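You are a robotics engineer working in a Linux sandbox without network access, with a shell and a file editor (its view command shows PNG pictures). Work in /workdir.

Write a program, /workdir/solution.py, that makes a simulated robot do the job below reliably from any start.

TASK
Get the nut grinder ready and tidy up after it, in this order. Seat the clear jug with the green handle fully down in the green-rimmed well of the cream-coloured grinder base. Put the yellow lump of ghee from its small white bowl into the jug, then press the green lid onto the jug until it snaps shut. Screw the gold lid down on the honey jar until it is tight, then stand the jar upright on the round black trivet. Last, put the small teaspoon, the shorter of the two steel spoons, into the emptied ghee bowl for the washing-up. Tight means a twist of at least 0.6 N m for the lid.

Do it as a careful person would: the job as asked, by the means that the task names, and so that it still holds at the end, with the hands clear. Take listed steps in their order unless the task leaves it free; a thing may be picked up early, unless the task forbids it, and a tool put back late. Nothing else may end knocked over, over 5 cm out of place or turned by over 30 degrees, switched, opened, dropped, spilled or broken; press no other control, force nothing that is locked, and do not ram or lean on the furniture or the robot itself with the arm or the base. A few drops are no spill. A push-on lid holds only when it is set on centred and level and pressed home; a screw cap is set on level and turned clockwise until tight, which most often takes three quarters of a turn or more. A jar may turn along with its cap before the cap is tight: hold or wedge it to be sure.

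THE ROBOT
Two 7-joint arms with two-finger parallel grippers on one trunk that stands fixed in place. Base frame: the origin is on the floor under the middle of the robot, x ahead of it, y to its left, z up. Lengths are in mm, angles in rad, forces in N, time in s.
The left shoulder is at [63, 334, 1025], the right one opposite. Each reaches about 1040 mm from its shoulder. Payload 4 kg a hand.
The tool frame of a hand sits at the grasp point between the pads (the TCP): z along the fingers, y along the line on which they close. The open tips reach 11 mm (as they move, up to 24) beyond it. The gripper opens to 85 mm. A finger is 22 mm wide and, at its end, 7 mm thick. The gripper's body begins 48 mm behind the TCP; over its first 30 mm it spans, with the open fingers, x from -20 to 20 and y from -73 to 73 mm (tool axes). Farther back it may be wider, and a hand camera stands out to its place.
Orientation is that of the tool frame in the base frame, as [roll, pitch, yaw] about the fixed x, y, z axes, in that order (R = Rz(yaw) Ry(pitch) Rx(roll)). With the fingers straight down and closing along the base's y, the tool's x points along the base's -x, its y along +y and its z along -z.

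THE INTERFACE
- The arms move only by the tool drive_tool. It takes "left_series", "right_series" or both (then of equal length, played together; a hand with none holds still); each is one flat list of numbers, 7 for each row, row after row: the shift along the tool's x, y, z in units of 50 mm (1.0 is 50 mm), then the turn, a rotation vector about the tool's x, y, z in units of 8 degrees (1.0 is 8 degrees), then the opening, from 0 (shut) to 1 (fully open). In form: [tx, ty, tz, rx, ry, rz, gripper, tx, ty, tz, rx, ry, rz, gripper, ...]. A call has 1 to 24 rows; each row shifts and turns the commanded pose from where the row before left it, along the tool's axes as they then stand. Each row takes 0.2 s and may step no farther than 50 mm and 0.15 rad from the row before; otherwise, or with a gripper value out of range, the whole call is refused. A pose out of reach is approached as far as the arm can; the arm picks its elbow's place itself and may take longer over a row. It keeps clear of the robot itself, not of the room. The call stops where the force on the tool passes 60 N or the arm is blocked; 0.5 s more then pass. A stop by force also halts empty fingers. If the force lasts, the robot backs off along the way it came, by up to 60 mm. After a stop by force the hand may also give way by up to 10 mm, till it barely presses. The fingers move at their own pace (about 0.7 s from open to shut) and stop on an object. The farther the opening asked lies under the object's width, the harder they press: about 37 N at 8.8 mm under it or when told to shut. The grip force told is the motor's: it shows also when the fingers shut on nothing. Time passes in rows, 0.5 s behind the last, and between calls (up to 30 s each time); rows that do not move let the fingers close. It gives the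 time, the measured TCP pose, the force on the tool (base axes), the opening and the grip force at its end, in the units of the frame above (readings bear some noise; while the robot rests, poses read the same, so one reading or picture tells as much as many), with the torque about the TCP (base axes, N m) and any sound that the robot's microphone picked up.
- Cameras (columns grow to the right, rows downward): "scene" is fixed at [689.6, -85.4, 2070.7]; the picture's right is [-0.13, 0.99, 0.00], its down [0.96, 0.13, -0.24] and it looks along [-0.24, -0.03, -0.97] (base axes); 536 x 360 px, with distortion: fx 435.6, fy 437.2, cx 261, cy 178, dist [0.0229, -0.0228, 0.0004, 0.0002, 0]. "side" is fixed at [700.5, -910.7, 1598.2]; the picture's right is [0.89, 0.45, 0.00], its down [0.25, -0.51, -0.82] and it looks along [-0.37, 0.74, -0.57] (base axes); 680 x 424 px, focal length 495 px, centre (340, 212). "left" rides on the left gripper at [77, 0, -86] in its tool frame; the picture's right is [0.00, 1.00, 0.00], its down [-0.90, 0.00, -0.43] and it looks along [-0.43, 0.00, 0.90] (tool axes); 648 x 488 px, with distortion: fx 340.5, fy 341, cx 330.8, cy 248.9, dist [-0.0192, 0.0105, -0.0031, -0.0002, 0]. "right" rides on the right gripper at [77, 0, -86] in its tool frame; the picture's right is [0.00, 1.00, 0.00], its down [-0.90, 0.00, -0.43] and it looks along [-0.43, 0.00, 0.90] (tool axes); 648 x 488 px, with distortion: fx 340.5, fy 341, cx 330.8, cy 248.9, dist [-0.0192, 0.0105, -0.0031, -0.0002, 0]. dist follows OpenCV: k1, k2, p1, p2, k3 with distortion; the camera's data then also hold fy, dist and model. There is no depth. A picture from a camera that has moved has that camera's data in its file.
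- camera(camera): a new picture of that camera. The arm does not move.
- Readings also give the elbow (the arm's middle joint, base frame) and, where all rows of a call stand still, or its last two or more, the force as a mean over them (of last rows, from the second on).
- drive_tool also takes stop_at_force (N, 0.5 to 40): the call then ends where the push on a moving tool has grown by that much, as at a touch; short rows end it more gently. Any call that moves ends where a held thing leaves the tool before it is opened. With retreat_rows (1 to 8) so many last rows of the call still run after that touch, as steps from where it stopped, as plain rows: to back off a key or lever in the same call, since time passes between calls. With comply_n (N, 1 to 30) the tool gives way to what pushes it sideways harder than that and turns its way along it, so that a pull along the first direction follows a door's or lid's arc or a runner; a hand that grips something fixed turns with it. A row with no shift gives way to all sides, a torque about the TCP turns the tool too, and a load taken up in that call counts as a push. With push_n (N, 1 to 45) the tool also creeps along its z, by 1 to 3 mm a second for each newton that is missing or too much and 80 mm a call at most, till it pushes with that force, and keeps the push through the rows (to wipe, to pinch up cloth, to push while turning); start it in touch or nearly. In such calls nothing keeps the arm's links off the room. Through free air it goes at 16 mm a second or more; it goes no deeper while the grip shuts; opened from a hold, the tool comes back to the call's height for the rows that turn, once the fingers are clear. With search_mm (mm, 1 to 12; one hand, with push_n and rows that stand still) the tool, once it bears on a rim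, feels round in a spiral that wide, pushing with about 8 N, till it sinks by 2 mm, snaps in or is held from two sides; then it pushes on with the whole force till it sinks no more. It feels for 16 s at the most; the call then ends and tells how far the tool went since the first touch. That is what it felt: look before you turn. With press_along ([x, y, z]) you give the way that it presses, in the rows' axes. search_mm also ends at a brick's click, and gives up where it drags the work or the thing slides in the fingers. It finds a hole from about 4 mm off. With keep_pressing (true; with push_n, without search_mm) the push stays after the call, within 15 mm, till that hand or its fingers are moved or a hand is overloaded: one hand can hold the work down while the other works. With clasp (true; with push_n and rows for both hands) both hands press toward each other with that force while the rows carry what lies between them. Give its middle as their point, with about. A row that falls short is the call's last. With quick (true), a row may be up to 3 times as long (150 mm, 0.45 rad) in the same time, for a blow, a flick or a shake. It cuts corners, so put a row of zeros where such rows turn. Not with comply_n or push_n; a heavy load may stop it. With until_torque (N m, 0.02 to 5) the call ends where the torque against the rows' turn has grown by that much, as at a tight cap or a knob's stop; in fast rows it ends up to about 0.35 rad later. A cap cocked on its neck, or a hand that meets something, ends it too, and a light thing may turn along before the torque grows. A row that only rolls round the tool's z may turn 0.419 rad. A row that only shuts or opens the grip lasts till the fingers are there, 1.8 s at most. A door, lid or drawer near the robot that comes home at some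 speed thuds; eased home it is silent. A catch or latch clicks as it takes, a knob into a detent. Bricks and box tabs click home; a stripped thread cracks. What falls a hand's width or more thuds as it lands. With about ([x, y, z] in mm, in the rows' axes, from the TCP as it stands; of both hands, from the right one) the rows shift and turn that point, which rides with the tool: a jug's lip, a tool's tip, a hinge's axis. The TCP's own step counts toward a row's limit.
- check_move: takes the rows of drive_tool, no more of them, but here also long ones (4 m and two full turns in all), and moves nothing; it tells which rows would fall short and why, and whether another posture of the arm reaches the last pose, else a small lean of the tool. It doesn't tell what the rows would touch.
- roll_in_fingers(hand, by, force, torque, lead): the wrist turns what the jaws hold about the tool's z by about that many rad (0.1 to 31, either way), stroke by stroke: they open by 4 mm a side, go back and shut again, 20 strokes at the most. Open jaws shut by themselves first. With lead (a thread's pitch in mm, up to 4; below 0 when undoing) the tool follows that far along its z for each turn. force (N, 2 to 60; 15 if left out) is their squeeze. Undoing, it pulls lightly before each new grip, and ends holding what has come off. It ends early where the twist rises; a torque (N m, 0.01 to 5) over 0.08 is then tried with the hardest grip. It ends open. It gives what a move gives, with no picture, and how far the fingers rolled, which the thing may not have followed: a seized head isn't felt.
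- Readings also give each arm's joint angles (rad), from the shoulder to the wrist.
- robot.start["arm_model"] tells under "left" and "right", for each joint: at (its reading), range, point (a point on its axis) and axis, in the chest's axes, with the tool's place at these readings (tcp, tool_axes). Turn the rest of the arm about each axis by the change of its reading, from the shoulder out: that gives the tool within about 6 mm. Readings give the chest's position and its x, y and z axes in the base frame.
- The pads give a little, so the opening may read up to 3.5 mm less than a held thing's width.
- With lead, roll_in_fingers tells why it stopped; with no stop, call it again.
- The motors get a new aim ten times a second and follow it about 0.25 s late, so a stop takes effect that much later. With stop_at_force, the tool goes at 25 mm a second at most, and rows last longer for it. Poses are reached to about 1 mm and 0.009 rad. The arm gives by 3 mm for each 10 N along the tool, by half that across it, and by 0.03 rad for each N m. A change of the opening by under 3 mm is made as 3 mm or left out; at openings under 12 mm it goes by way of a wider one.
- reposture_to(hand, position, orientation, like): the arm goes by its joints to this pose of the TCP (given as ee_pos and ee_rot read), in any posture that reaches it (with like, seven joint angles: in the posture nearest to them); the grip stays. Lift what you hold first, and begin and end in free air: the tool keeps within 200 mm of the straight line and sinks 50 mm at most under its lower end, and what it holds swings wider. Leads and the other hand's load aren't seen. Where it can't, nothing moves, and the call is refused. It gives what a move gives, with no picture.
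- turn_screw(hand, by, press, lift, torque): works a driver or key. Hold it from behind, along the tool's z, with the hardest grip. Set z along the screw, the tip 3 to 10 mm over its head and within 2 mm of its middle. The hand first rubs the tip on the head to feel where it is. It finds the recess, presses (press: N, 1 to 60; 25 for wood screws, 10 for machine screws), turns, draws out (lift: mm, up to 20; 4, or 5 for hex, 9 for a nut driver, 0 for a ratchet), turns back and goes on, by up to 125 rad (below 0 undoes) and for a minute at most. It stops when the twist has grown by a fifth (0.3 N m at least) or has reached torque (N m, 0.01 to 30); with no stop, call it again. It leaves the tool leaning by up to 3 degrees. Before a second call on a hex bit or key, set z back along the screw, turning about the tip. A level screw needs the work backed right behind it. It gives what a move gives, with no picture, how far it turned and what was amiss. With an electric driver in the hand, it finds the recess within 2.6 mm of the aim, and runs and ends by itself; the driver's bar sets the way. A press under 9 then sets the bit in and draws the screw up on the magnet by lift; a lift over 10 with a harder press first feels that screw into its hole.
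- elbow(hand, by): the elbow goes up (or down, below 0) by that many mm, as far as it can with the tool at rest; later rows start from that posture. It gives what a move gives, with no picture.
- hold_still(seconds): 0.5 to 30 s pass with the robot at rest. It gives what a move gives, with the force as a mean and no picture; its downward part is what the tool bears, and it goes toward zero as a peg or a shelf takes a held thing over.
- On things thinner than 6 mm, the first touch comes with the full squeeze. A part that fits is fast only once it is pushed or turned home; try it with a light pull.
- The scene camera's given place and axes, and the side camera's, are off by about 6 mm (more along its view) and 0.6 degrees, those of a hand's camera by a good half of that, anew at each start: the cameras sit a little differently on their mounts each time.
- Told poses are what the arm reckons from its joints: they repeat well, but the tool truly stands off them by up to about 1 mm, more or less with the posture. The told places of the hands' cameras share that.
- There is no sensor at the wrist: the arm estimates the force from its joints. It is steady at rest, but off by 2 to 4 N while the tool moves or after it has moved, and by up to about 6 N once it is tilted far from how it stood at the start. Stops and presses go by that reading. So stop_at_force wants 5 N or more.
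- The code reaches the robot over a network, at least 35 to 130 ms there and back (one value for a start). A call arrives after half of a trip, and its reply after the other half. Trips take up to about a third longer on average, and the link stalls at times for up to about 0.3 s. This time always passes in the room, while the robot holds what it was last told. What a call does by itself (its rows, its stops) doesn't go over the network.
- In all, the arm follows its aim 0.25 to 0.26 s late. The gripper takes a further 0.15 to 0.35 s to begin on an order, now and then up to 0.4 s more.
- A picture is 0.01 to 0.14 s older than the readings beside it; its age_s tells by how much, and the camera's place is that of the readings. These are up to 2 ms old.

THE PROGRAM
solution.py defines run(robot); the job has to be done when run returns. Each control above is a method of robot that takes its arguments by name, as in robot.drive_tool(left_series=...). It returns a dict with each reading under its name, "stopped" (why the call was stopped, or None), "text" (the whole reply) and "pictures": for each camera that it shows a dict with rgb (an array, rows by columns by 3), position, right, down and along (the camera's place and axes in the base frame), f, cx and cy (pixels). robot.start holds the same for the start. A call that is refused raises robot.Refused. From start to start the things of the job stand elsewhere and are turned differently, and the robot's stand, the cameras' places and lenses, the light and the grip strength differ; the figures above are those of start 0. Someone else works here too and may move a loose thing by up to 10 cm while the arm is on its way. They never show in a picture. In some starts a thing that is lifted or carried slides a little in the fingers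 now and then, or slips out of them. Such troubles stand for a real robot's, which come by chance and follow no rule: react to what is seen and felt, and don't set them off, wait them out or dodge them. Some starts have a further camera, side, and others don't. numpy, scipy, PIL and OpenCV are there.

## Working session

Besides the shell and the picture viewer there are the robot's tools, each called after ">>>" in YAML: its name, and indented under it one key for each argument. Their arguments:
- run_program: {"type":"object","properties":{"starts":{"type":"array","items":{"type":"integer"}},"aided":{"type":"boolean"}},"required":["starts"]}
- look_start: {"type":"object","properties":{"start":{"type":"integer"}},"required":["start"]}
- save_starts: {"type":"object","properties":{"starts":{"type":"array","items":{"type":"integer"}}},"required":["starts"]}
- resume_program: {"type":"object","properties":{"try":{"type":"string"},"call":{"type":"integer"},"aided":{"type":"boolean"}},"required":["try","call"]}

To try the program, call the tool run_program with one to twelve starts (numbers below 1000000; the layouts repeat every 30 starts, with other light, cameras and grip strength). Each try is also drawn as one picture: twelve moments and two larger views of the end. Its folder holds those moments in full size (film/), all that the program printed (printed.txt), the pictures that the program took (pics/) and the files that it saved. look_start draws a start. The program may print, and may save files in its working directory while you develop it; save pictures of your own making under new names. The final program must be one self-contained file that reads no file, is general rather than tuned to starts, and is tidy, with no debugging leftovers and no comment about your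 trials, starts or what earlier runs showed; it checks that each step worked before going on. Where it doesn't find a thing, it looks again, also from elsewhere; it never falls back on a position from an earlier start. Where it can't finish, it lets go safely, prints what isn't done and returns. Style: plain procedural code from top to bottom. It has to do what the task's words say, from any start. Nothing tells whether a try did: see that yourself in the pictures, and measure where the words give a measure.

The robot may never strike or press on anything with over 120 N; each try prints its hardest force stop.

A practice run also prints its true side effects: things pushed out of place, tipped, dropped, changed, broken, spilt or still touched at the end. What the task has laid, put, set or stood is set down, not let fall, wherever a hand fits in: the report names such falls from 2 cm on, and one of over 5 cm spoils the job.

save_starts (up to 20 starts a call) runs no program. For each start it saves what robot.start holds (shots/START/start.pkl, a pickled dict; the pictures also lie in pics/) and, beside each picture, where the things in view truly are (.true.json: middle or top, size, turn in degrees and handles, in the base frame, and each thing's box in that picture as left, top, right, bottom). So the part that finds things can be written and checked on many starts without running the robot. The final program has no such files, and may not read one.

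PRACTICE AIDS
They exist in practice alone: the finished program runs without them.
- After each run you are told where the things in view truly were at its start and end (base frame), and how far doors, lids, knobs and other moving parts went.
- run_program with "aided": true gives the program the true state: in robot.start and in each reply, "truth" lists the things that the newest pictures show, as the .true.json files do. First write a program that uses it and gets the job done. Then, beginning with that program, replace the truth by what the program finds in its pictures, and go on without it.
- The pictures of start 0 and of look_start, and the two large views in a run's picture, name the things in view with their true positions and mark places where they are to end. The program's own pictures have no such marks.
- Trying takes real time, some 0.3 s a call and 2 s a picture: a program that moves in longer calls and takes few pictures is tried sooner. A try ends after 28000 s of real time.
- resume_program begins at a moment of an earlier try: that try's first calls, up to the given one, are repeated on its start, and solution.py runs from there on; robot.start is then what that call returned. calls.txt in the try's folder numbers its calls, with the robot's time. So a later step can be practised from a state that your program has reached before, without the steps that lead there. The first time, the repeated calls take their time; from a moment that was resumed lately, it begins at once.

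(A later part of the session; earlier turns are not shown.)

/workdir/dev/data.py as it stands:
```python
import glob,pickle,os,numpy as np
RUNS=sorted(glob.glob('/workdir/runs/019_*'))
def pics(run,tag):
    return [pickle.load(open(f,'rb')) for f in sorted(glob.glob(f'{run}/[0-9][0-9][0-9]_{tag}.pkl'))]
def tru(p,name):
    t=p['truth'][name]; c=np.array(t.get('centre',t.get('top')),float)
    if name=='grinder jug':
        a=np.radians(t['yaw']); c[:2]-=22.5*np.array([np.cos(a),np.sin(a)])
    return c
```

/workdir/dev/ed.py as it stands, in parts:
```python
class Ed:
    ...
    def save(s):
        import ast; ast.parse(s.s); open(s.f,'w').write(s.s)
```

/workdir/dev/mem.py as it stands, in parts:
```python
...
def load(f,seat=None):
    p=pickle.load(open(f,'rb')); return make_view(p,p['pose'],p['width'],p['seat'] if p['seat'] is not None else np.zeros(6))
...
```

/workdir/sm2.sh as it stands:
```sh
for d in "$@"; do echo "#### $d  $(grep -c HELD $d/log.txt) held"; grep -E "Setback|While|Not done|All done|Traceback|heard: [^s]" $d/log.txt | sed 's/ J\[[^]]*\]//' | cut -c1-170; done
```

>>> run_program:
  starts: [212,216,217,218,223,225,228,229,230,232,234,237]
  aided: true

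```text
start 212: the program ran to its end; ended at 775 s after 343 calls; force stops 0; side effects: none; picture: runs/038_start212/film.png
truly, at the start (base frame, mm): grinder jug middle [520.0, -278.0, 955.0], turned 90.0 degrees; grinder well top [430.0, -90.0, 973.0], turned 90.0 degrees; ghee lump middle [534.0, 385.0, 919.0]; honey jar middle [295.0, 128.0, 948.0], turned 17.0 degrees; trivet middle [328.0, 392.0, 909.0], turned -80.0 degrees; teaspoon middle [580.0, -130.0, 907.0], turned 90.0 degrees; ghee bowl middle [535.0, 385.0, 925.0], turned 90.0 degrees; nut grinder plug middle [337.0, -280.0, 978.0], turned 90.0 degrees; nut grinder middle [443.0, -90.0, 944.0], turned 90.0 degrees; nut grinder cord middle [372.0, -228.0, 910.0]; lid middle [410.0, 210.0, 907.0], turned 90.0 degrees; pulse key middle [519.0, -90.0, 931.0], slid to -0.0 (shut 0.0, open 2.0); pumpkin seed bowl middle [540.0, 269.0, 925.0], turned 90.0 degrees; grinder beater middle [520.0, -298.0, 916.0], turned to 0.0 degrees (shut 0.0, open 360.0); cashew bowl middle [596.0, 168.0, 925.0], turned 90.0 degrees; date middle [624.0, 279.0, 947.0], turned 87.0 degrees
truly, at the end (base frame, mm): grinder jug middle [409.0, -85.0, 1029.0], turned 165.0 degrees; grinder well top [430.0, -90.0, 973.0], turned 90.0 degrees; ghee lump middle [449.0, -63.0, 996.0]; honey jar middle [328.0, 389.0, 966.0], turned 17.0 degrees; trivet middle [328.0, 392.0, 909.0], turned -80.0 degrees; teaspoon middle [559.0, 416.0, 942.0], turned -125.0 degrees; ghee bowl middle [536.0, 385.0, 925.0], turned 88.0 degrees; lid middle [328.0, 389.0, 1011.0], turned 66.0 degrees; nut grinder plug middle [337.0, -280.0, 978.0], turned 90.0 degrees; side plate middle [430.0, -500.0, 910.0], turned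 90.0 degrees; nut grinder cord middle [372.0, -228.0, 910.0]; pumpkin seed bowl middle [540.0, 269.0, 925.0], turned 90.0 degrees; grinder lid middle [430.0, -90.0, 1093.0], turned 88.0 degrees; date middle [607.0, 313.0, 941.0], turned 90.0 degrees; wooden spatula middle [590.0, 595.0, 906.0], turned 178.0 degrees; cardamom bowl middle [636.0, 442.0, 925.0], turned 90.0 degrees
truly, parts that move: pulse key slides from 0 (shut) to 2 (open) mm: -0 at the start, -0 to -0 on the way, -0 at the end; grinder beater turns from 0 (shut) to 360 (open) degrees: 0 at the start, 0 to 0.1 on the way, 0.1 at the end; kitchen scale tare button slides from 0 (shut) to 2 (open) mm: -0 at the start, -0 to -0 on the way, -0 at the end

start 216: the simulator could not run this start; take another

start 217: the simulator could not run this start; take another

start 218: the program ran to its end; ended at 579 s after 293 calls; force stops 0; side effects: none; picture: runs/038_start218/film.png
truly, at the start (base frame, mm): grinder jug middle [520.0, -328.0, 955.0], turned 90.0 degrees; grinder well top [430.0, -140.0, 973.0], turned 90.0 degrees; ghee lump middle [534.0, 335.0, 919.0]; honey jar middle [305.0, -7.0, 948.0], turned -9.0 degrees; trivet middle [330.0, 432.0, 909.0], turned 95.0 degrees; teaspoon middle [580.0, -180.0, 907.0], turned 90.0 degrees; ghee bowl middle [535.0, 335.0, 925.0], turned 90.0 degrees; lid middle [410.0, 160.0, 907.0], turned 90.0 degrees; nut grinder middle [443.0, -140.0, 944.0], turned 90.0 degrees; nut grinder plug middle [337.0, -330.0, 978.0], turned 90.0 degrees; pumpkin seed bowl middle [540.0, 219.0, 925.0], turned 90.0 degrees; pulse key middle [519.0, -140.0, 931.0], slid to -0.0 (shut 0.0, open 2.0); nut grinder cord middle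 [372.0, -278.0, 910.0]; cashew bowl middle [596.0, 118.0, 925.0], turned 90.0 degrees; date middle [624.0, 229.0, 947.0], turned 87.0 degrees; date middle [624.0, 207.0, 936.0], turned 113.0 degrees
truly, at the end (base frame, mm): grinder jug middle [520.0, -328.0, 955.0], turned 90.0 degrees; grinder well top [430.0, -140.0, 973.0], turned 90.0 degrees; ghee lump middle [534.0, 335.0, 919.0]; honey jar middle [305.0, -7.0, 948.0], turned -9.0 degrees; trivet middle [330.0, 432.0, 909.0], turned 95.0 degrees; teaspoon middle [580.0, -180.0, 907.0], turned 90.0 degrees; ghee bowl middle [535.0, 335.0, 925.0], turned 90.0 degrees; nut grinder plug middle [337.0, -330.0, 978.0], turned 90.0 degrees; side plate middle [430.0, -550.0, 910.0], turned 90.0 degrees; nut grinder cord middle [372.0, -278.0, 910.0]; grinder beater middle [520.0, -348.0, 916.0], turned to 0.0 degrees (shut 0.0, open 360.0); wooden spatula middle [590.0, 545.0, 906.0], turned 178.0 degrees; cardamom bowl middle [636.0, 392.0, 925.0], turned 90.0 degrees; pumpkin seed bowl middle [540.0, 219.0, 925.0], turned 90.0 degrees; date middle [607.0, 263.0, 941.0], turned 90.0 degrees; date middle [629.0, 297.0, 937.0], turned 35.0 degrees
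truly, parts that move: pulse key slides from 0 (shut) to 2 (open) mm: -0 at the start, -0 to -0 on the way, -0 at the end; grinder beater turns from 0 (shut) to 360 (open) degrees: 0 at the start, 0 to 0 on the way, 0 at the end

start 223: the simulator could not run this start; take another

start 225: the program ran to its end; ended at 732 s after 343 calls; force stops 0; side effects: none; picture: runs/038_start225/film.png
truly, at the start (base frame, mm): grinder jug middle [520.0, -328.0, 955.0], turned 90.0 degrees; grinder well top [430.0, -140.0, 973.0], turned 90.0 degrees; ghee lump middle [534.0, 336.0, 919.0]; honey jar middle [301.0, 163.0, 948.0], turned 33.0 degrees; trivet middle [359.0, 340.0, 909.0], turned 13.0 degrees; teaspoon middle [580.0, -180.0, 907.0], turned 90.0 degrees; ghee bowl middle [535.0, 335.0, 925.0], turned 90.0 degrees; nut grinder plug middle [337.0, -330.0, 978.0], turned 90.0 degrees; nut grinder middle [443.0, -140.0, 944.0], turned 90.0 degrees; nut grinder cord middle [372.0, -278.0, 910.0]; lid middle [410.0, 160.0, 907.0], turned 90.0 degrees; pulse key middle [519.0, -140.0, 931.0], slid to -0.0 (shut 0.0, open 2.0); pumpkin seed bowl middle [540.0, 219.0, 925.0], turned 90.0 degrees; grinder beater middle [520.0, -348.0, 916.0], turned to 0.0 degrees (shut 0.0, open 360.0); cashew bowl middle [596.0, 118.0, 925.0], turned 90.0 degrees; date middle [624.0, 229.0, 947.0], turned 87.0 degrees
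truly, at the end (base frame, mm): grinder jug middle [410.0, -134.0, 1029.0], turned 164.0 degrees; grinder well top [430.0, -140.0, 973.0], turned 90.0 degrees; ghee lump middle [452.0, -115.0, 1000.0]; honey jar middle [359.0, 340.0, 966.0], turned 36.0 degrees; trivet middle [359.0, 340.0, 909.0], turned 13.0 degrees; teaspoon middle [563.0, 368.0, 942.0], turned -129.0 degrees; ghee bowl middle [536.0, 337.0, 925.0], turned 86.0 degrees; lid middle [359.0, 340.0, 1011.0], turned 87.0 degrees; nut grinder plug middle [337.0, -330.0, 978.0], turned 90.0 degrees; side plate middle [430.0, -550.0, 910.0], turned 90.0 degrees; nut grinder cord middle [372.0, -278.0, 910.0]; grinder lid middle [431.0, -139.0, 1093.0], turned 86.0 degrees; wooden spatula middle [590.0, 545.0, 906.0], turned 178.0 degrees; cardamom bowl middle [636.0, 392.0, 925.0], turned 91.0 degrees; pumpkin seed bowl middle [540.0, 219.0, 925.0], turned 90.0 degrees; date middle [607.0, 263.0, 941.0], turned 90.0 degrees
truly, parts that move: pulse key slides from 0 (shut) to 2 (open) mm: -0 at the start, -0 to -0 on the way, -0 at the end; grinder beater turns from 0 (shut) to 360 (open) degrees: 0 at the start, -2.4 to 0 on the way, -2.4 at the end; kitchen scale tare button slides from 0 (shut) to 2 (open) mm: -0 at the start, -0 to -0 on the way, -0 at the end

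start 228: the simulator could not run this start; take another

start 229: the program ran to its end; ended at 1113 s after 471 calls; force stops 0; side effects: none; picture: runs/038_start229/film.png
truly, at the start (base frame, mm): grinder jug middle [570.0, -278.0, 955.0], turned 90.0 degrees; grinder well top [480.0, -90.0, 973.0], turned 90.0 degrees; ghee lump middle [584.0, 385.0, 919.0]; honey jar middle [385.0, 102.0, 948.0], turned 46.0 degrees; trivet middle [381.0, 515.0, 909.0], turned 169.0 degrees; teaspoon middle [630.0, -130.0, 907.0], turned 90.0 degrees; ghee bowl middle [585.0, 385.0, 925.0], turned 90.0 degrees; nut grinder plug middle [387.0, -280.0, 978.0], turned 90.0 degrees; nut grinder middle [493.0, -90.0, 944.0], turned 90.0 degrees; nut grinder cord middle [422.0, -228.0, 910.0]; lid middle [460.0, 210.0, 907.0], turned 90.0 degrees; pulse key middle [569.0, -90.0, 931.0], slid to -0.0 (shut 0.0, open 2.0); pumpkin seed bowl middle [590.0, 269.0, 925.0], turned 90.0 degrees; grinder beater middle [570.0, -298.0, 916.0], turned to 0.0 degrees (shut 0.0, open 360.0); cashew bowl middle [646.0, 168.0, 925.0], turned 90.0 degrees; grinder lid middle [620.0, 30.0, 918.0], turned 90.0 degrees
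truly, at the end (base frame, mm): grinder jug middle [459.0, -86.0, 1029.0], turned 165.0 degrees; grinder well top [480.0, -90.0, 973.0], turned 90.0 degrees; ghee lump middle [491.0, -59.0, 1000.0]; honey jar middle [382.0, 513.0, 966.0], turned 60.0 degrees; trivet middle [381.0, 515.0, 909.0], turned 169.0 degrees; teaspoon middle [630.0, -130.0, 907.0], turned 90.0 degrees; ghee bowl middle [586.0, 385.0, 925.0], turned 90.0 degrees; lid middle [382.0, 513.0, 1011.0], turned 95.0 degrees; nut grinder plug middle [387.0, -280.0, 978.0], turned 90.0 degrees; side plate middle [480.0, -500.0, 910.0], turned 90.0 degrees; nut grinder cord middle [422.0, -228.0, 910.0]; grinder lid middle [480.0, -91.0, 1093.0], turned 87.0 degrees; pumpkin seed bowl middle [590.0, 269.0, 925.0], turned 90.0 degrees; date middle [657.0, 313.0, 941.0], turned 90.0 degrees; wooden spatula middle [640.0, 595.0, 906.0], turned 178.0 degrees; cardamom bowl middle [686.0, 442.0, 925.0], turned 90.0 degrees
truly, parts that move: pulse key slides from 0 (shut) to 2 (open) mm: -0 at the start, -0 to -0 on the way, -0 at the end; grinder beater turns from 0 (shut) to 360 (open) degrees: 0 at the start, 0 to 1.5 on the way, 1.5 at the end

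start 230: the program did not end by itself; ended at 116 s after 58 calls; force stops 0; side effects: grinder jug is still touched; picture: runs/038_start230/film.png
truly, at the start (base frame, mm): grinder jug middle [500.0, -413.0, 955.0], turned 1.0 degrees; grinder well top [430.0, -190.0, 973.0], turned 90.0 degrees; ghee lump middle [534.0, 285.0, 919.0]; honey jar middle [441.0, -29.0, 948.0], turned 79.0 degrees; trivet middle [379.0, 347.0, 909.0], turned 179.0 degrees; teaspoon middle [580.0, -230.0, 907.0], turned 90.0 degrees; ghee bowl middle [535.0, 285.0, 925.0], turned 90.0 degrees; nut grinder plug middle [337.0, -380.0, 978.0], turned 90.0 degrees; nut grinder middle [443.0, -190.0, 944.0], turned 90.0 degrees; lid middle [410.0, 110.0, 907.0], turned 90.0 degrees; nut grinder cord middle [372.0, -328.0, 910.0]; pulse key middle [519.0, -190.0, 931.0], slid to -0.0 (shut 0.0, open 2.0); pumpkin seed bowl middle [540.0, 169.0, 925.0], turned 90.0 degrees; grinder beater middle [480.0, -413.0, 916.0], turned to 0.0 degrees (shut 0.0, open 360.0); cashew bowl middle [596.0, 68.0, 925.0], turned 90.0 degrees; date middle [624.0, 179.0, 947.0], turned 87.0 degrees
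truly, at the end (base frame, mm): grinder jug middle [409.0, -184.0, 1074.0], turned 165.0 degrees; grinder well top [430.0, -190.0, 973.0], turned 90.0 degrees; ghee lump middle [534.0, 285.0, 919.0]; honey jar middle [441.0, -29.0, 948.0], turned 79.0 degrees; trivet middle [379.0, 347.0, 909.0], turned 179.0 degrees; teaspoon middle [580.0, -230.0, 907.0], turned 90.0 degrees; ghee bowl middle [535.0, 285.0, 925.0], turned 90.0 degrees; grinder beater middle [429.0, -189.0, 1035.0], turned to -1.2 degrees (shut 0.0, open 360.0); pulse key middle [519.0, -190.0, 931.0], slid to -0.0 (shut 0.0, open 2.0); nut grinder middle [443.0, -190.0, 944.0], turned 90.0 degrees; grinder lid middle [570.0, -70.0, 918.0], turned 90.0 degrees; nut grinder cord middle [372.0, -328.0, 910.0]; nut grinder plug middle [337.0, -380.0, 978.0], turned 90.0 degrees; kitchen scale middle [745.0, -220.0, 909.0], turned 94.0 degrees; cashew bowl middle [596.0, 68.0, 925.0], turned 90.0 degrees; spoon middle [750.0, -375.0, 909.0], turned -179.0 degrees
truly, parts that move: pulse key slides from 0 (shut) to 2 (open) mm: -0 at the start, -0 to -0 on the way, -0 at the end; grinder beater turns from 0 (shut) to 360 (open) degrees: 0 at the start, -1.2 to 0 on the way, -1.2 at the end

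start 232: the program ran to its end; ended at 748 s after 343 calls; force stops 0; side effects: none; picture: runs/038_start232/film.png
truly, at the start (base frame, mm): grinder jug middle [522.0, -351.0, 955.0], turned 89.0 degrees; grinder well top [430.0, -140.0, 973.0], turned 90.0 degrees; ghee lump middle [534.0, 336.0, 919.0]; honey jar middle [302.0, 120.0, 948.0], turned -8.0 degrees; trivet middle [352.0, 330.0, 909.0], turned 179.0 degrees; teaspoon middle [580.0, -180.0, 907.0], turned 90.0 degrees; ghee bowl middle [535.0, 335.0, 925.0], turned 90.0 degrees; nut grinder plug middle [337.0, -330.0, 978.0], turned 90.0 degrees; lid middle [410.0, 160.0, 907.0], turned 90.0 degrees; nut grinder middle [443.0, -140.0, 944.0], turned 90.0 degrees; nut grinder cord middle [372.0, -278.0, 910.0]; pumpkin seed bowl middle [540.0, 219.0, 925.0], turned 90.0 degrees; pulse key middle [519.0, -140.0, 931.0], slid to -0.0 (shut 0.0, open 2.0); cashew bowl middle [596.0, 118.0, 925.0], turned 90.0 degrees; date middle [624.0, 229.0, 947.0], turned 87.0 degrees; date middle [607.0, 263.0, 941.0], turned 90.0 degrees
truly, at the end (base frame, mm): grinder jug middle [409.0, -134.0, 1029.0], turned 165.0 degrees; grinder well top [430.0, -140.0, 973.0], turned 90.0 degrees; ghee lump middle [399.0, -155.0, 998.0]; honey jar middle [351.0, 329.0, 966.0], turned -6.0 degrees; trivet middle [352.0, 330.0, 909.0], turned 179.0 degrees; teaspoon middle [557.0, 373.0, 942.0], turned -121.0 degrees; ghee bowl middle [537.0, 336.0, 925.0], turned 95.0 degrees; lid middle [351.0, 329.0, 1011.0], turned 60.0 degrees; nut grinder plug middle [337.0, -330.0, 978.0], turned 90.0 degrees; side plate middle [430.0, -550.0, 910.0], turned 90.0 degrees; nut grinder cord middle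 [372.0, -278.0, 910.0]; grinder lid middle [430.0, -140.0, 1093.0], turned 87.0 degrees; wooden spatula middle [590.0, 545.0, 906.0], turned 178.0 degrees; cardamom bowl middle [636.0, 392.0, 925.0], turned 89.0 degrees; pumpkin seed bowl middle [540.0, 219.0, 925.0], turned 90.0 degrees; date middle [607.0, 263.0, 941.0], turned 90.0 degrees
truly, parts that move: pulse key slides from 0 (shut) to 2 (open) mm: -0 at the start, -0 to -0 on the way, -0 at the end; grinder beater turns from 0 (shut) to 360 (open) degrees: 0 at the start, -13.1 to 0.3 on the way, -13.1 at the end; kitchen scale tare button slides from 0 (shut) to 2 (open) mm: -0 at the start, -0 to -0 on the way, -0 at the end

start 234: the program ran to its end; ended at 871 s after 395 calls; force stops 0; side effects: none; picture: runs/038_start234/film.png
truly, at the start (base frame, mm): grinder jug middle [520.0, -328.0, 955.0], turned 90.0 degrees; grinder well top [430.0, -140.0, 973.0], turned 90.0 degrees; ghee lump middle [534.0, 335.0, 919.0]; honey jar middle [422.0, 6.0, 948.0], turned -119.0 degrees; trivet middle [353.0, 327.0, 909.0], turned -178.0 degrees; teaspoon middle [580.0, -180.0, 907.0], turned 90.0 degrees; ghee bowl middle [535.0, 335.0, 925.0], turned 90.0 degrees; nut grinder plug middle [337.0, -330.0, 978.0], turned 90.0 degrees; nut grinder middle [443.0, -140.0, 944.0], turned 90.0 degrees; nut grinder cord middle [372.0, -278.0, 910.0]; lid middle [410.0, 160.0, 907.0], turned 90.0 degrees; pulse key middle [519.0, -140.0, 931.0], slid to -0.0 (shut 0.0, open 2.0); pumpkin seed bowl middle [540.0, 219.0, 925.0], turned 90.0 degrees; grinder beater middle [520.0, -348.0, 916.0], turned to 0.0 degrees (shut 0.0, open 360.0); cashew bowl middle [596.0, 118.0, 925.0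], turned 90.0 degrees; date middle [624.0, 229.0, 947.0], turned 87.0 degrees
truly, at the end (base frame, mm): grinder jug middle [410.0, -135.0, 1029.0], turned 165.0 degrees; grinder well top [430.0, -140.0, 973.0], turned 90.0 degrees; ghee lump middle [447.0, -116.0, 1000.0]; honey jar middle [356.0, 328.0, 966.0], turned -128.0 degrees; trivet middle [353.0, 327.0, 909.0], turned -178.0 degrees; teaspoon middle [558.0, 367.0, 941.0], turned -125.0 degrees; ghee bowl middle [536.0, 335.0, 925.0], turned 90.0 degrees; lid middle [356.0, 328.0, 1011.0], turned 81.0 degrees; nut grinder plug middle [337.0, -330.0, 978.0], turned 90.0 degrees; side plate middle [430.0, -550.0, 910.0], turned 90.0 degrees; nut grinder cord middle [372.0, -278.0, 910.0]; grinder lid middle [431.0, -141.0, 1093.0], turned 86.0 degrees; wooden spatula middle [590.0, 545.0, 906.0], turned 178.0 degrees; cardamom bowl middle [636.0, 392.0, 925.0], turned 90.0 degrees; pumpkin seed bowl middle [540.0, 219.0, 925.0], turned 90.0 degrees; date middle [607.0, 263.0, 941.0], turned 90.0 degrees
truly, parts that move: pulse key slides from 0 (shut) to 2 (open) mm: -0 at the start, -0 to -0 on the way, -0 at the end; grinder beater turns from 0 (shut) to 360 (open) degrees: 0 at the start, -0.6 to 0 on the way, -0.6 at the end; kitchen scale tare button slides from 0 (shut) to 2 (open) mm: -0 at the start, -0 to -0 on the way, -0 at the end

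start 237: the program ran to its end; ended at 789 s after 362 calls; force stops 0; side effects: none; picture: runs/038_start237/film.png
truly, at the start (base frame, mm): grinder jug middle [520.0, -328.0, 955.0], turned 90.0 degrees; grinder well top [430.0, -140.0, 973.0], turned 90.0 degrees; ghee lump middle [534.0, 335.0, 919.0]; honey jar middle [298.0, 223.0, 948.0], turned 60.0 degrees; trivet middle [353.0, 397.0, 909.0], turned 6.0 degrees; teaspoon middle [580.0, -180.0, 907.0], turned 90.0 degrees; ghee bowl middle [535.0, 335.0, 925.0], turned 90.0 degrees; nut grinder middle [443.0, -140.0, 944.0], turned 90.0 degrees; nut grinder plug middle [337.0, -330.0, 978.0], turned 90.0 degrees; lid middle [410.0, 160.0, 907.0], turned 90.0 degrees; nut grinder cord middle [372.0, -278.0, 910.0]; pulse key middle [519.0, -140.0, 931.0], slid to -0.0 (shut 0.0, open 2.0); pumpkin seed bowl middle [540.0, 219.0, 925.0], turned 90.0 degrees; cashew bowl middle [596.0, 118.0, 925.0], turned 90.0 degrees; date middle [624.0, 229.0, 947.0], turned 87.0 degrees; grinder beater middle [520.0, -348.0, 916.0], turned to 0.0 degrees (shut 0.0, open 360.0)
truly, at the end (base frame, mm): grinder jug middle [408.0, -134.0, 1029.0], turned 165.0 degrees; grinder well top [430.0, -140.0, 973.0], turned 90.0 degrees; ghee lump middle [450.0, -111.0, 999.0]; honey jar middle [352.0, 397.0, 966.0], turned 60.0 degrees; trivet middle [353.0, 397.0, 909.0], turned 6.0 degrees; teaspoon middle [559.0, 371.0, 943.0], turned -127.0 degrees; ghee bowl middle [536.0, 335.0, 925.0], turned 92.0 degrees; lid middle [352.0, 397.0, 1011.0], turned 62.0 degrees; nut grinder plug middle [337.0, -330.0, 978.0], turned 90.0 degrees; side plate middle [430.0, -550.0, 910.0], turned 90.0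 degrees; nut grinder cord middle [372.0, -278.0, 910.0]; grinder lid middle [429.0, -139.0, 1093.0], turned 86.0 degrees; wooden spatula middle [590.0, 545.0, 906.0], turned 178.0 degrees; cardamom bowl middle [636.0, 392.0, 925.0], turned 90.0 degrees; pumpkin seed bowl middle [540.0, 219.0, 925.0], turned 90.0 degrees; date middle [607.0, 263.0, 941.0], turned 90.0 degrees
truly, parts that move: pulse key slides from 0 (shut) to 2 (open) mm: -0 at the start, -0 to -0 on the way, -0 at the end; grinder beater turns from 0 (shut) to 360 (open) degrees: 0 at the start, 0 to 0.1 on the way, 0.1 at the end; kitchen scale tare button slides from 0 (shut) to 2 (open) mm: -0 at the start, -0 to -0 on the way, -0 at the end
```

```bash
cd /workdir; sh sm2.sh runs/038_*
```

```text
#### runs/038_start212  17 held
All done.
#### runs/038_start216  0 held
#### runs/038_start217  0 held
#### runs/038_start218  0 held
Setback while trying to seat the jug in the grinder's well: the well is not to be seen
Setback while trying to seat the jug in the grinder's well: the well is not to be seen
Setback while trying to seat the jug in the grinder's well: the well is not to be seen
Setback while trying to seat the jug in the grinder's well: the well is not to be seen
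Setback while trying to seat the jug in the grinder's well: the well is not to be seen
Setback while trying to seat the jug in the grinder's well: the well is not to be seen
Setback while trying to seat the jug in the grinder's well: the well is not to be seen
Setback while trying to seat the jug in the grinder's well: the well is not to be seen
Not done: seat the jug in the grinder's well; put the ghee into the jug; press the green lid onto the jug; screw the gold lid tight on the honey jar; stand the jar on the
#### runs/038_start223  0 held
#### runs/038_start225  14 held
All done.
#### runs/038_start228  0 held
#### runs/038_start229  22 held
Setback while trying to put the teaspoon into the ghee bowl: the right arm fell short
Setback while trying to put the teaspoon into the ghee bowl: the right arm fell short
Setback while trying to put the teaspoon into the ghee bowl: the right arm fell short
Setback while trying to put the teaspoon into the ghee bowl: the right arm fell short
Setback while trying to put the teaspoon into the ghee bowl: the right arm fell short
Setback while trying to put the teaspoon into the ghee bowl: the right arm fell short
Setback while trying to put the teaspoon into the ghee bowl: the right arm fell short
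Setback while trying to put the teaspoon into the ghee bowl: the right arm fell short
Not done: put the teaspoon into the ghee bowl
#### runs/038_start230  0 held
Setback while trying to seat the jug in the grinder's well: the jug is no longer where it was
#### runs/038_start232  15 held
All done.
#### runs/038_start234  16 held
Setback while trying to screw the gold lid tight on the honey jar: the gold lid is no longer where it was
All done.
#### runs/038_start237  14 held
Setback while trying to put the teaspoon into the ghee bowl: stopped in row 6 (right hand): the held thing left the tool; the commanded pose is now the measured one
All done.
```

```bash
cd /workdir; free -m; grep "FIT" runs/038_start218/log.txt | head -8; echo; sed -n '/===== clear_spoon/,$p' runs/038_start229/log.txt | cut -c1-230 | head -32; echo; tail -5 runs/038_start230/log.txt | cut -c1-200; cat runs/038_start230/printed.txt | tail; for s in 216 217 223 228; do ls runs/038_start$s | wc -l; tail -2 runs/038_start$s/log.txt | cut -c1-150; done; dmesg 2>/dev/null | grep -i -E "oom|killed" | tail -5
```

```text
               total        used        free      shared  buff/cache   available
Mem:            3984         287        3783          13          75        3696
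Swap:              0           0           0
  FIT survey #12 well [ 430.2 -140.4] foot 0 turn 0 score 1.43 err [ 0.2 -0.4]
  FIT look #13 well [ 430.1 -140.2] foot 0 turn 0 score 1.32 err [ 0.1 -0.2]
  FIT survey #25 well [ 430.3 -140.4] foot 0 turn 0 score 1.43 err [ 0.3 -0.4]
  FIT look #26 well [ 429.9 -140.2] foot 0 turn 0 score 1.32 err [-0.1 -0.2]
  FIT survey #26 jug [ 520.  -349.6] foot 0 turn 90 score 0.83 err [ 0. -0.]
  FIT look #27 jug [ 519.9 -349.7] foot 0 turn 90 score 1.09 err [-0.1 -0.1]
  FIT look #28 well [ 429.8 -140. ] foot 0 turn 0 score 1.32 err [-0.2 -0. ]
  FIT survey #40 well [ 430.3 -140.3] foot 0 turn 0 score 1.44 err [ 0.3 -0.3]

===== clear_spoon
679.1 l n6 [543.9, 380.6, 1173.1] F[-2.1, -2.5, -1.4] w85.2 f0.1 tw-0.10 J[-0.4, 0.2, -0.3, 1.3, 0.1, 1.3, -0.1] 
  FIT look #85 bowl [585.8 384.8] foot 0 turn 0 score 1.89 err [-0.2 -0.2]
  AREA streaked 0
  FIT survey #85 teaspoon [676.5 640.7] foot 0 turn -1 score 0.88 err [ 46.5 770.7]
703.2 l n5 [349.5, 460.9, 1200.2] F[-1.0, -1.1, 1.8] w85.2 f0.0 tw-0.00 J[-0.6, 0.0, -0.1, 1.3, 0.0, 1.8, 0.0] 
709.0 r n21 [559.6, 455.5, 1173.2] F[1.0, 0.5, -0.6] w84.8 f0.0 tw-0.02 J[1.0, 1.0, -0.2, 0.5, 0.2, 0.6, -0.1] 
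  FIT look #86 teaspoon [629.2 584.9] foot 0 turn 176 score 0.50 err [ -0.8 714.9]
714.7 r n2 [529.8, 426.3, 1168.2] F[0.6, 0.2, -2.0] w84.8 f0.1 tw-0.15 J[1.0, 0.9, -0.2, 0.5, 0.2, 0.8, -0.1] 
  FIT look #87 teaspoon [565.6 640.5] foot 0 turn 179 score 0.49 err [-64.4 770.5]
720.8 r n2 [475.4, 470.2, 1169.1] F[2.0, 0.8, -1.1] w84.8 f0.0 tw-0.01 J[1.1, 0.9, -0.2, 0.5, 0.2, 0.8, -0.1] 
  FIT look #88 teaspoon [626.9 584.9] foot 0 turn 176 score 0.49 err [ -3.1 714.9]
729.8 r n20 [429.4, -409.7, 1176.6] F[2.6, 0.1, 1.7] w84.8 f0.1 tw-0.04 J[0.1, -0.0, 0.3, 1.5, 0.0, 1.4, -0.0] 
732.8 r n5 [597.4, -293.3, 1173.0] F[2.2, -0.8, 0.8] w84.8 f0.0 tw0.09 J[0.2, 0.3, 0.3, 1.2, -0.1, 1.3, 0.1] 
736.7 r n10 [521.1, -138.1, 1190.8] F[1.1, -0.9, 1.6] w84.8 f0.1 tw-0.01 J[0.6, 0.3, 0.3, 1.1, -0.1, 1.6, -1.4] 
740.6 r n14 [521.1, -43.0, 1167.1] F[1.8, -1.2, -0.2] w84.8 f0.0 tw0.01 J[0.6, 0.2, 0.0, 1.4, -0.0, 1.0, 0.0] 
742.6 r n4 [378.0, -91.8, 1176.7] F[2.5, -1.2, -0.1] w84.8 f0.0 tw0.03 J[0.6, 0.0, -0.0, 1.5, -0.0, 1.4, 0.0] 
745.7 r n8 [448.6, -302.6, 1192.2] F[1.4, -1.3, -0.1] w84.8 f0.0 tw-0.00 J[0.3, 0.0, 0.3, 1.4, -0.1, 1.5, 1.6] 
750.0 r n16 [350.3, -461.0, 1200.3] F[2.7, 1.2, 1.0] w84.8 f0.0 tw-0.06 J[0.0, 0.0, 0.5, 1.3, -0.0, 1.8, 0.0] 
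751.6 l n4 [428.6, 409.4, 1177.0] F[-2.2, -1.3, 1.0] w85.2 f0.1 tw0.01 J[-0.5, -0.0, -0.2, 1.5, -0.0, 1.4, 0.0] 
754.8 l n5 [596.6, 292.3, 1172.3] F[-1.9, -0.8, 0.1] w85.2 f0.1 tw0.01 J[-0.2, 0.3, -0.4, 1.2, 0.2, 1.3, -0.1] 
758.2 l n10 [520.2, 138.7, 1191.5] F[-1.3, -2.0, 0.6] w85.2 f0.1 tw-0.04 J[0.2, 0.3, -0.3, 1.0, 0.2, 1.6, -1.6] 
762.8 l n14 [519.4, 42.6, 1166.6] F[-0.6, -0.4, -0.3] w85.2 f0.1 tw-0.11 J[0.1, 0.2, -0.6, 1.4, 0.2, 1.0, -0.2] 
764.8 l n4 [378.3, 91.3, 1176.6] F[-1.3, -1.8, -0.6] w85.2 f0.1 tw-0.12 J[0.0, 0.0, -0.6, 1.5, 0.0, 1.4, -0.0] 
767.6 l n8 [448.9, 302.7, 1191.5] F[-1.7, -2.4, -0.4] w85.2 f0.0 tw-0.09 J[-0.3, 0.1, -0.3, 1.4, -0.0, 1.5, 1.5] 
  FIT survey #100 teaspoon [711.9 640.7] foot 0 turn -1 score 0.82 err [ 81.9 770.7]
787.6 l n16 [350.3, 459.7, 1200.1] F[-0.9, 0.1, 0.4] w85.2 f0.0 tw0.02 J[-0.5, 0.0, -0.1, 1.3, 0.0, 1.8, 0.0] 
792.6 r n21 [582.5, 451.7, 1173.1] F[1.6, 0.6, -0.1] w84.8 f0.1 tw0.00 J[1.0, 1.0, 0.0, 0.5, -0.0, 0.5, 0.0] 
793.7 r n1 [584.8, 450.1, 1174.9] F[0.4, 0.7, -1.8] w84.8 f0.0 tw-0.05 J[1.0, 1.0, 0.0, 0.5, -0.0, 0.5, 0.0] 
  FIT look #101 teaspoon [806.1 733. ] foot 0 turn 36 score 0.55 err [176.1 863. ]
798.3 r n3 [606.1, 470.7, 1175.5] F[0.8, 1.6, 0.2] w84.8 f0.0 tw-0.12 J[1.0, 1.2, 0.0, 0.0, -0.0, 0.8, 0.0] ['right hand out of reach, approached as far as the arm can: row 1 (row 1: joint 4 at its end (1 is at the shoul']
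Setback while trying to put the teaspoon into the ghee bowl: the right arm fell short

  FIT close #21 jug [ 558.9 -369.8] foot 0 turn 248 score 0.57 err [-0.6  0. ]
106.4 r n1 [502.2, -390.5, 998.4] F[-1.4, -0.2, 2.0] w4.6 f30.1 tw-0.01 J[-0.5, 0.4, -0.5, 1.6, 0.2, 1.2, -1.3] 
107.6 r n3 [501.3, -391.0, 1022.5] F[-0.5, 0.0, -2.0] w4.6 f30.3 tw-0.10 J[-0.5, 0.4, -0.5, 1.5, 0.2, 1.2, -1.2] 
109.3 r n5 [501.8, -390.4, 1117.5] F[-2.0, 0.1, -2.6] w4.6 f30.0 tw-0.04 J[-0.5, 0.3, -0.6, 1.3, 0.2, 1.5, -1.2] 
116.1 r n28 [490.1, -189.7, 1118.0] F[-0.4, -1.2, -1.7] w4.6 f29.4 tw-0.05 J[-0.3, 0.6, -1.2, 1.1, 0.5, 1.8, 0.8] 
17
46.7 l n16 [349.6, 460.0, 1200.3] F[1.9, -1.7, -0.6] w85.2 f0.1 tw-0.01 J[0.1, 0.0, 0.5, 1.4, -0.0, 1.8, 0.0] 
50.1 r n9 [391.7, -160.2, 1172.3] F[0.5, 0.3, 0.8] w85.2 f0.0 tw0.10 J[0.5, -0.1, 0.0, 1.6, 0.0, 1.3, 0.0] 
16
43.9 l n4 [377.8, 91.6, 1176.8] F[0.8, 0.8, 0.2] w85.3 f0.0 tw0.13 J[0.5, 0.0, -0.1, 1.5, 0.0, 1.4, 0.0] 
46.8 l n8 [448.0, 303.1, 1191.5] F[-0.6, 1.6, -0.4] w85.3 f0.0 tw0.10 J[0.2, 0.0, 0.2, 1.4, -0.1, 1.5, 1.5] 
16
44.3 l n4 [377.1, 91.8, 1176.6] F[-0.4, 1.0, -0.5] w85.2 f0.1 tw0.10 J[0.6, 0.0, -0.1, 1.5, 0.0, 1.4, 0.0] 
47.3 l n8 [448.0, 302.8, 1191.4] F[0.3, -0.3, 0.0] w85.2 f0.0 tw-0.06 J[0.2, 0.0, 0.2, 1.4, -0.1, 1.5, 1.6] 
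16
47.4 l n8 [448.1, 302.1, 1190.7] F[0.8, -1.6, 0.9] w85.2 f0.1 tw-0.16 J[0.3, 0.0, 0.3, 1.4, -0.1, 1.5, 1.6] 
===== seat_jug
```

```bash
cd /workdir; ls shots | wc -l; ls shots | tr '\n' ' ' | cut -c1-600; echo; ls dev | tr '\n' ' '; echo; ls -d */ ; python - <<'E'
import pickle,glob,numpy as np
from PIL import Image
a=pickle.load(open(glob.glob("runs/038_start218/013_*.pkl")[0],"rb"))["rgb"]
b=pickle.load(open(glob.glob("runs/038_start229/002_*.pkl")[0],"rb"))["rgb"]
Image.fromarray(np.hstack([a,b]).astype(np.uint8)).save("/tmp/v.png")
E
```

```text
30
0 1 10 11 12 13 14 15 16 17 18 19 2 20 21 22 23 24 25 26 27 28 29 3 4 5 6 7 8 9 

aided.py base.py cache cal0.pkl cal2.py cal3.py cals.pkl cals2.pkl dat.py data.py dbg.sh e1.py e2.py e3.py e4.py e5.py e6.py e7.py ed.py ed1.py ed2.py ed3.py ed4.py ed5.py final.py final_v1.py final_v2.py final_v3.py final_v4.py fk.py g1.py g10.py g11.py g12.py g13.py g2.py g3.py g4.py g5.py g6.py g7.py g8.py g9.py goldheld.pkl h1.py h2.py h3.py h4.py h5.py h6.py meas.py mem.py mk.py seats.pkl shim.py vis.py vis0.py x1.py x2.py x3.py x4.py x5.py 
dev/
pics/
runs/
shots/
start0/
```

View /tmp/v.png

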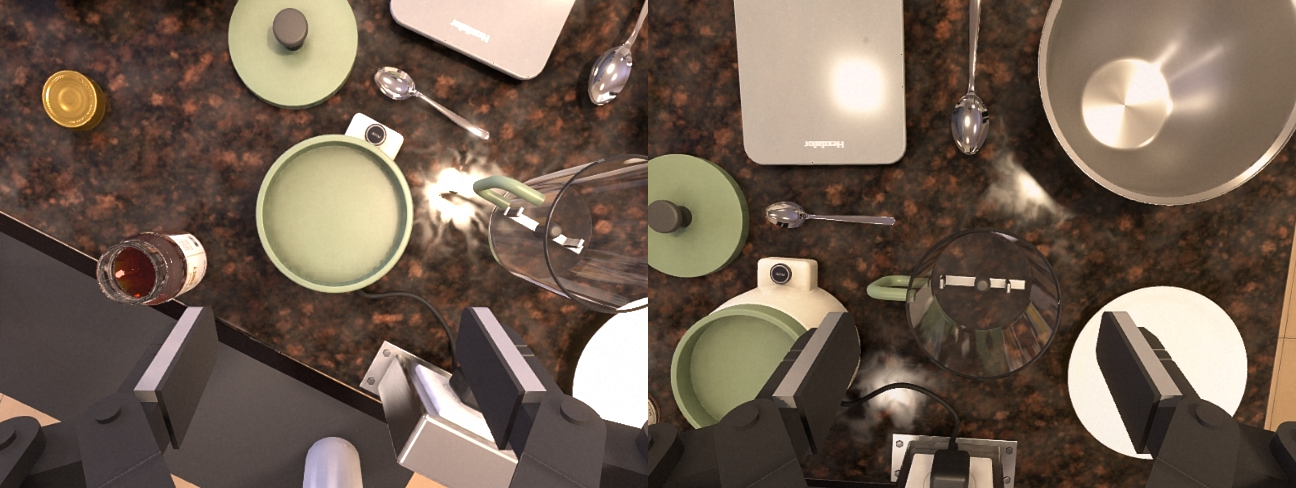

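>>> save_starts:
  starts: [216,217,218,223,228,229,230,300,301,302,303,304,305,306,307,308,309,310,311,312]

```text
shots/216: start.pkl, pics/000_scene.true.json, pics/000_right.true.json, pics/000_left.true.json, pics/000_side.true.json
shots/217: start.pkl, pics/000_scene.true.json, pics/000_right.true.json, pics/000_left.true.json, pics/000_side.true.json
shots/218: start.pkl, pics/000_scene.true.json, pics/000_right.true.json, pics/000_left.true.json, pics/000_side.true.json
shots/223: start.pkl, pics/000_scene.true.json, pics/000_right.true.json, pics/000_left.true.json, pics/000_side.true.json
shots/228: start.pkl, pics/000_scene.true.json, pics/000_right.true.json, pics/000_left.true.json, pics/000_side.true.json
shots/229: start.pkl, pics/000_scene.true.json, pics/000_right.true.json, pics/000_left.true.json, pics/000_side.true.json
shots/230: start.pkl, pics/000_scene.true.json, pics/000_right.true.json, pics/000_left.true.json, pics/000_side.true.json
shots/300: start.pkl, pics/000_scene.true.json, pics/000_right.true.json, pics/000_left.true.json, pics/000_side.true.json
shots/301: start.pkl, pics/000_scene.true.json, pics/000_right.true.json, pics/000_left.true.json, pics/000_side.true.json
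shots/302: start.pkl, pics/000_scene.true.json, pics/000_right.true.json, pics/000_left.true.json, pics/000_side.true.json
shots/303: start.pkl, pics/000_scene.true.json, pics/000_right.true.json, pics/000_left.true.json, pics/000_side.true.json
shots/304: start.pkl, pics/000_scene.true.json, pics/000_right.true.json, pics/000_left.true.json, pics/000_side.true.json
shots/305: start.pkl, pics/000_scene.true.json, pics/000_right.true.json, pics/000_left.true.json, pics/000_side.true.json
shots/306: start.pkl, pics/000_scene.true.json, pics/000_right.true.json, pics/000_left.true.json, pics/000_side.true.json
shots/307: start.pkl, pics/000_scene.true.json, pics/000_right.true.json, pics/000_left.true.json, pics/000_side.true.json
shots/308: start.pkl, pics/000_scene.true.json, pics/000_right.true.json, pics/000_left.true.json, pics/000_side.true.json
shots/309: start.pkl, pics/000_scene.true.json, pics/000_right.true.json, pics/000_left.true.json, pics/000_side.true.json
shots/310: start.pkl, pics/000_scene.true.json, pics/000_right.true.json, pics/000_left.true.json, pics/000_side.true.json
shots/311: start.pkl, pics/000_scene.true.json, pics/000_right.true.json, pics/000_left.true.json, pics/000_side.true.json
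shots/312: start.pkl, pics/000_scene.true.json, pics/000_right.true.json, pics/000_left.true.json, pics/000_side.true.json
```

```bash
cd /workdir; ls -R shots/218 | head -20; ls dev/cache | head -5; ls dev/cache | wc -l; du -sh dev/cache; cat dev/dat.py | head -40; cat dev/mem.py
```

```text
shots/218:
pics
start.pkl

shots/218/pics:
000_left.json
000_left.png
000_left.true.json
000_right.json
000_right.png
000_right.true.json
000_scene.json
000_scene.png
000_scene.true.json
000_side.json
000_side.png
000_side.true.json
0
4.0K	dev/cache
import glob,pickle,os,numpy as np
import vis
from vis import *
from data import RUNS,pics,tru
SEATS=pickle.load(open('/workdir/dev/seats.pkl','rb')) if os.path.exists('/workdir/dev/seats.pkl') else {}
def views(run,tag,raw=False):
    out=[]
    for p in pics(run,tag):
        v=make_view(p,p['pose'],p['width'],np.zeros(6) if raw else SEATS[(run,p['hand'])]); v['truth']=p['truth']; v['hand']=p['hand']; v['raw']=p['rgb']; out.append(v)
    return out
def u8(a,gam=0.7): 
    a=np.nan_to_num(a)
    if a.ndim==2: a=np.dstack([a*255]*3); gam=1
    return (255*(np.clip(a,0,255)/255)**gam).astype(np.uint8).copy()
def save(T,cols,out='/workdir/m0.png',scale=1):
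    T=list(T)
    while len(T)%cols: T.append(np.zeros_like(T[0]))
    im=np.vstack([np.hstack(T[i:i+cols]) for i in range(0,len(T),cols)])
    if scale!=1: im=cv2.resize(im,None,fx=scale,fy=scale,interpolation=cv2.INTER_AREA if scale<1 else cv2.INTER_CUBIC)
    cv2.imwrite(out,im[...,::-1])
np.set_printoptions(suppress=True,precision=2,linewidth=200)
def heat(M,xs,ys,title,W=440,H=440,lo=None,hi=None):
    lo=M.min() if lo is None else lo; hi=M.max() if hi is None else hi
    im=cv2.applyColorMap(cv2.resize((np.clip((M-lo)/(hi-lo),0,1)*255).astype(np.uint8)[::-1],(W,H),interpolation=cv2.INTER_NEAREST),cv2.COLORMAP_TURBO)[...,::-1].copy()
    im=cv2.copyMakeBorder(im,20,20,30,5,cv2.BORDER_CONSTANT,value=(255,255,255))
    cv2.putText(im,f'{title} {lo:.2f}..{hi:.2f}',(30,14),0,0.5,(0,0,0),1)
    st=5 if xs[-1]-xs[0]<50 else 10
    for x in np.arange(np.ceil(xs[0]/st)*st,xs[-1],st):
        u=int(30+W*((x-xs[0])/(xs[1]-xs[0])+0.5)/len(xs)); cv2.line(im,(u,20),(u,H+24),(0,0,0),1); cv2.putText(im,f'{x:.0f}',(u-8,H+36),0,0.4,(0,0,0),1)
    st=5 if ys[-1]-ys[0]<50 else 10
    for y in np.arange(np.ceil(ys[0]/st)*st,ys[-1],st):
        u=int(20+H-H*((y-ys[0])/(ys[1]-ys[0])+0.5)/len(ys)); cv2.line(im,(26,u),(W+30,u),(0,0,0),1); cv2.putText(im,f'{y:.0f}',(0,u+4),0,0.4,(0,0,0),1)
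    return im
import sys,pickle,glob,resource,time,tracemalloc
sys.path.insert(0,'/workdir/dev')
from final import *
def rss(): return resource.getrusage(resource.RUSAGE_SELF).ru_maxrss//1024
def load(f,seat=None):
    p=pickle.load(open(f,'rb')); return make_view(p,p['pose'],p['width'],p['seat'] if p['seat'] is not None else np.zeros(6))
def T(tag,fn):
    tracemalloc.reset_peak(); b=tracemalloc.get_traced_memory()[0]; t=time.time(); r=fn(); c,pk=tracemalloc.get_traced_memory()
    print(tag,'kept',(c-b)>>20,'peak',(pk-b)>>20,'rss',rss(),f'{time.time()-t:.1f}s'); return r
d='/workdir/runs/031_start123/'
print('base',rss()); tracemalloc.start()
views=T('views',lambda:[load(f) for f in sorted(glob.glob(d+'*survey.pkl'))[:12]])
T('seat',lambda:find_seat(views[:6],np.array([520.,-200])))
for n in ['jug','teaspoon','gold lid']: T(n,lambda:best_fit(views,n,*COUNTER))
v=load(sorted(glob.glob(d+'*lower_into.pkl'))[0])
p,R=v['tool']
print(T('held',lambda:held_jug(v,R.T@(np.array([430,-90,p[2]-98])-p),R.T)))
```

>>> save_starts:
  starts: [313,314,315,316,317,318,319,320,321,322,323,324,325,326,327,328,329,330,331,332]

```text
shots/313: start.pkl, pics/000_scene.true.json, pics/000_right.true.json, pics/000_left.true.json, pics/000_side.true.json
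shots/314: start.pkl, pics/000_scene.true.json, pics/000_right.true.json, pics/000_left.true.json, pics/000_side.true.json
shots/315: start.pkl, pics/000_scene.true.json, pics/000_right.true.json, pics/000_left.true.json, pics/000_side.true.json
shots/316: start.pkl, pics/000_scene.true.json, pics/000_right.true.json, pics/000_left.true.json, pics/000_side.true.json
shots/317: start.pkl, pics/000_scene.true.json, pics/000_right.true.json, pics/000_left.true.json, pics/000_side.true.json
shots/318: start.pkl, pics/000_scene.true.json, pics/000_right.true.json, pics/000_left.true.json, pics/000_side.true.json
shots/319: start.pkl, pics/000_scene.true.json, pics/000_right.true.json, pics/000_left.true.json, pics/000_side.true.json
shots/320: start.pkl, pics/000_scene.true.json, pics/000_right.true.json, pics/000_left.true.json, pics/000_side.true.json
shots/321: start.pkl, pics/000_scene.true.json, pics/000_right.true.json, pics/000_left.true.json, pics/000_side.true.json
shots/322: start.pkl, pics/000_scene.true.json, pics/000_right.true.json, pics/000_left.true.json, pics/000_side.true.json
shots/323: start.pkl, pics/000_scene.true.json, pics/000_right.true.json, pics/000_left.true.json, pics/000_side.true.json
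shots/324: start.pkl, pics/000_scene.true.json, pics/000_right.true.json, pics/000_left.true.json, pics/000_side.true.json
shots/325: start.pkl, pics/000_scene.true.json, pics/000_right.true.json, pics/000_left.true.json, pics/000_side.true.json
shots/326: start.pkl, pics/000_scene.true.json, pics/000_right.true.json, pics/000_left.true.json, pics/000_side.true.json
shots/327: start.pkl, pics/000_scene.true.json, pics/000_right.true.json, pics/000_left.true.json, pics/000_side.true.json
shots/328: start.pkl, pics/000_scene.true.json, pics/000_right.true.json, pics/000_left.true.json, pics/000_side.true.json
shots/329: start.pkl, pics/000_scene.true.json, pics/000_right.true.json, pics/000_left.true.json, pics/000_side.true.json
shots/330: start.pkl, pics/000_scene.true.json, pics/000_right.true.json, pics/000_left.true.json, pics/000_side.true.json
shots/331: start.pkl, pics/000_scene.true.json, pics/000_right.true.json, pics/000_left.true.json, pics/000_side.true.json
shots/332: start.pkl, pics/000_scene.true.json, pics/000_right.true.json, pics/000_left.true.json, pics/000_side.true.json
```

>>> save_starts:
  starts: [333,334,335,336,337,338,339,340,341,342,343,344,345,346,347,348,349,350,351,352]

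```text
shots/333: start.pkl, pics/000_scene.true.json, pics/000_right.true.json, pics/000_left.true.json, pics/000_side.true.json
shots/334: start.pkl, pics/000_scene.true.json, pics/000_right.true.json, pics/000_left.true.json, pics/000_side.true.json
shots/335: start.pkl, pics/000_scene.true.json, pics/000_right.true.json, pics/000_left.true.json, pics/000_side.true.json
shots/336: start.pkl, pics/000_scene.true.json, pics/000_right.true.json, pics/000_left.true.json, pics/000_side.true.json
shots/337: start.pkl, pics/000_scene.true.json, pics/000_right.true.json, pics/000_left.true.json, pics/000_side.true.json
shots/338: start.pkl, pics/000_scene.true.json, pics/000_right.true.json, pics/000_left.true.json, pics/000_side.true.json
shots/339: start.pkl, pics/000_scene.true.json, pics/000_right.true.json, pics/000_left.true.json, pics/000_side.true.json
shots/340: start.pkl, pics/000_scene.true.json, pics/000_right.true.json, pics/000_left.true.json, pics/000_side.true.json
shots/341: start.pkl, pics/000_scene.true.json, pics/000_right.true.json, pics/000_left.true.json, pics/000_side.true.json
shots/342: start.pkl, pics/000_scene.true.json, pics/000_right.true.json, pics/000_left.true.json, pics/000_side.true.json
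shots/343: start.pkl, pics/000_scene.true.json, pics/000_right.true.json, pics/000_left.true.json, pics/000_side.true.json
shots/344: start.pkl, pics/000_scene.true.json, pics/000_right.true.json, pics/000_left.true.json, pics/000_side.true.json
shots/345: start.pkl, pics/000_scene.true.json, pics/000_right.true.json, pics/000_left.true.json, pics/000_side.true.json
shots/346: start.pkl, pics/000_scene.true.json, pics/000_right.true.json, pics/000_left.true.json, pics/000_side.true.json
shots/347: start.pkl, pics/000_scene.true.json, pics/000_right.true.json, pics/000_left.true.json, pics/000_side.true.json
shots/348: start.pkl, pics/000_scene.true.json, pics/000_right.true.json, pics/000_left.true.json, pics/000_side.true.json
shots/349: start.pkl, pics/000_scene.true.json, pics/000_right.true.json, pics/000_left.true.json, pics/000_side.true.json
shots/350: start.pkl, pics/000_scene.true.json, pics/000_right.true.json, pics/000_left.true.json, pics/000_side.true.json
shots/351: start.pkl, pics/000_scene.true.json, pics/000_right.true.json, pics/000_left.true.json, pics/000_side.true.json
shots/352: start.pkl, pics/000_scene.true.json, pics/000_right.true.json, pics/000_left.true.json, pics/000_side.true.json
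```

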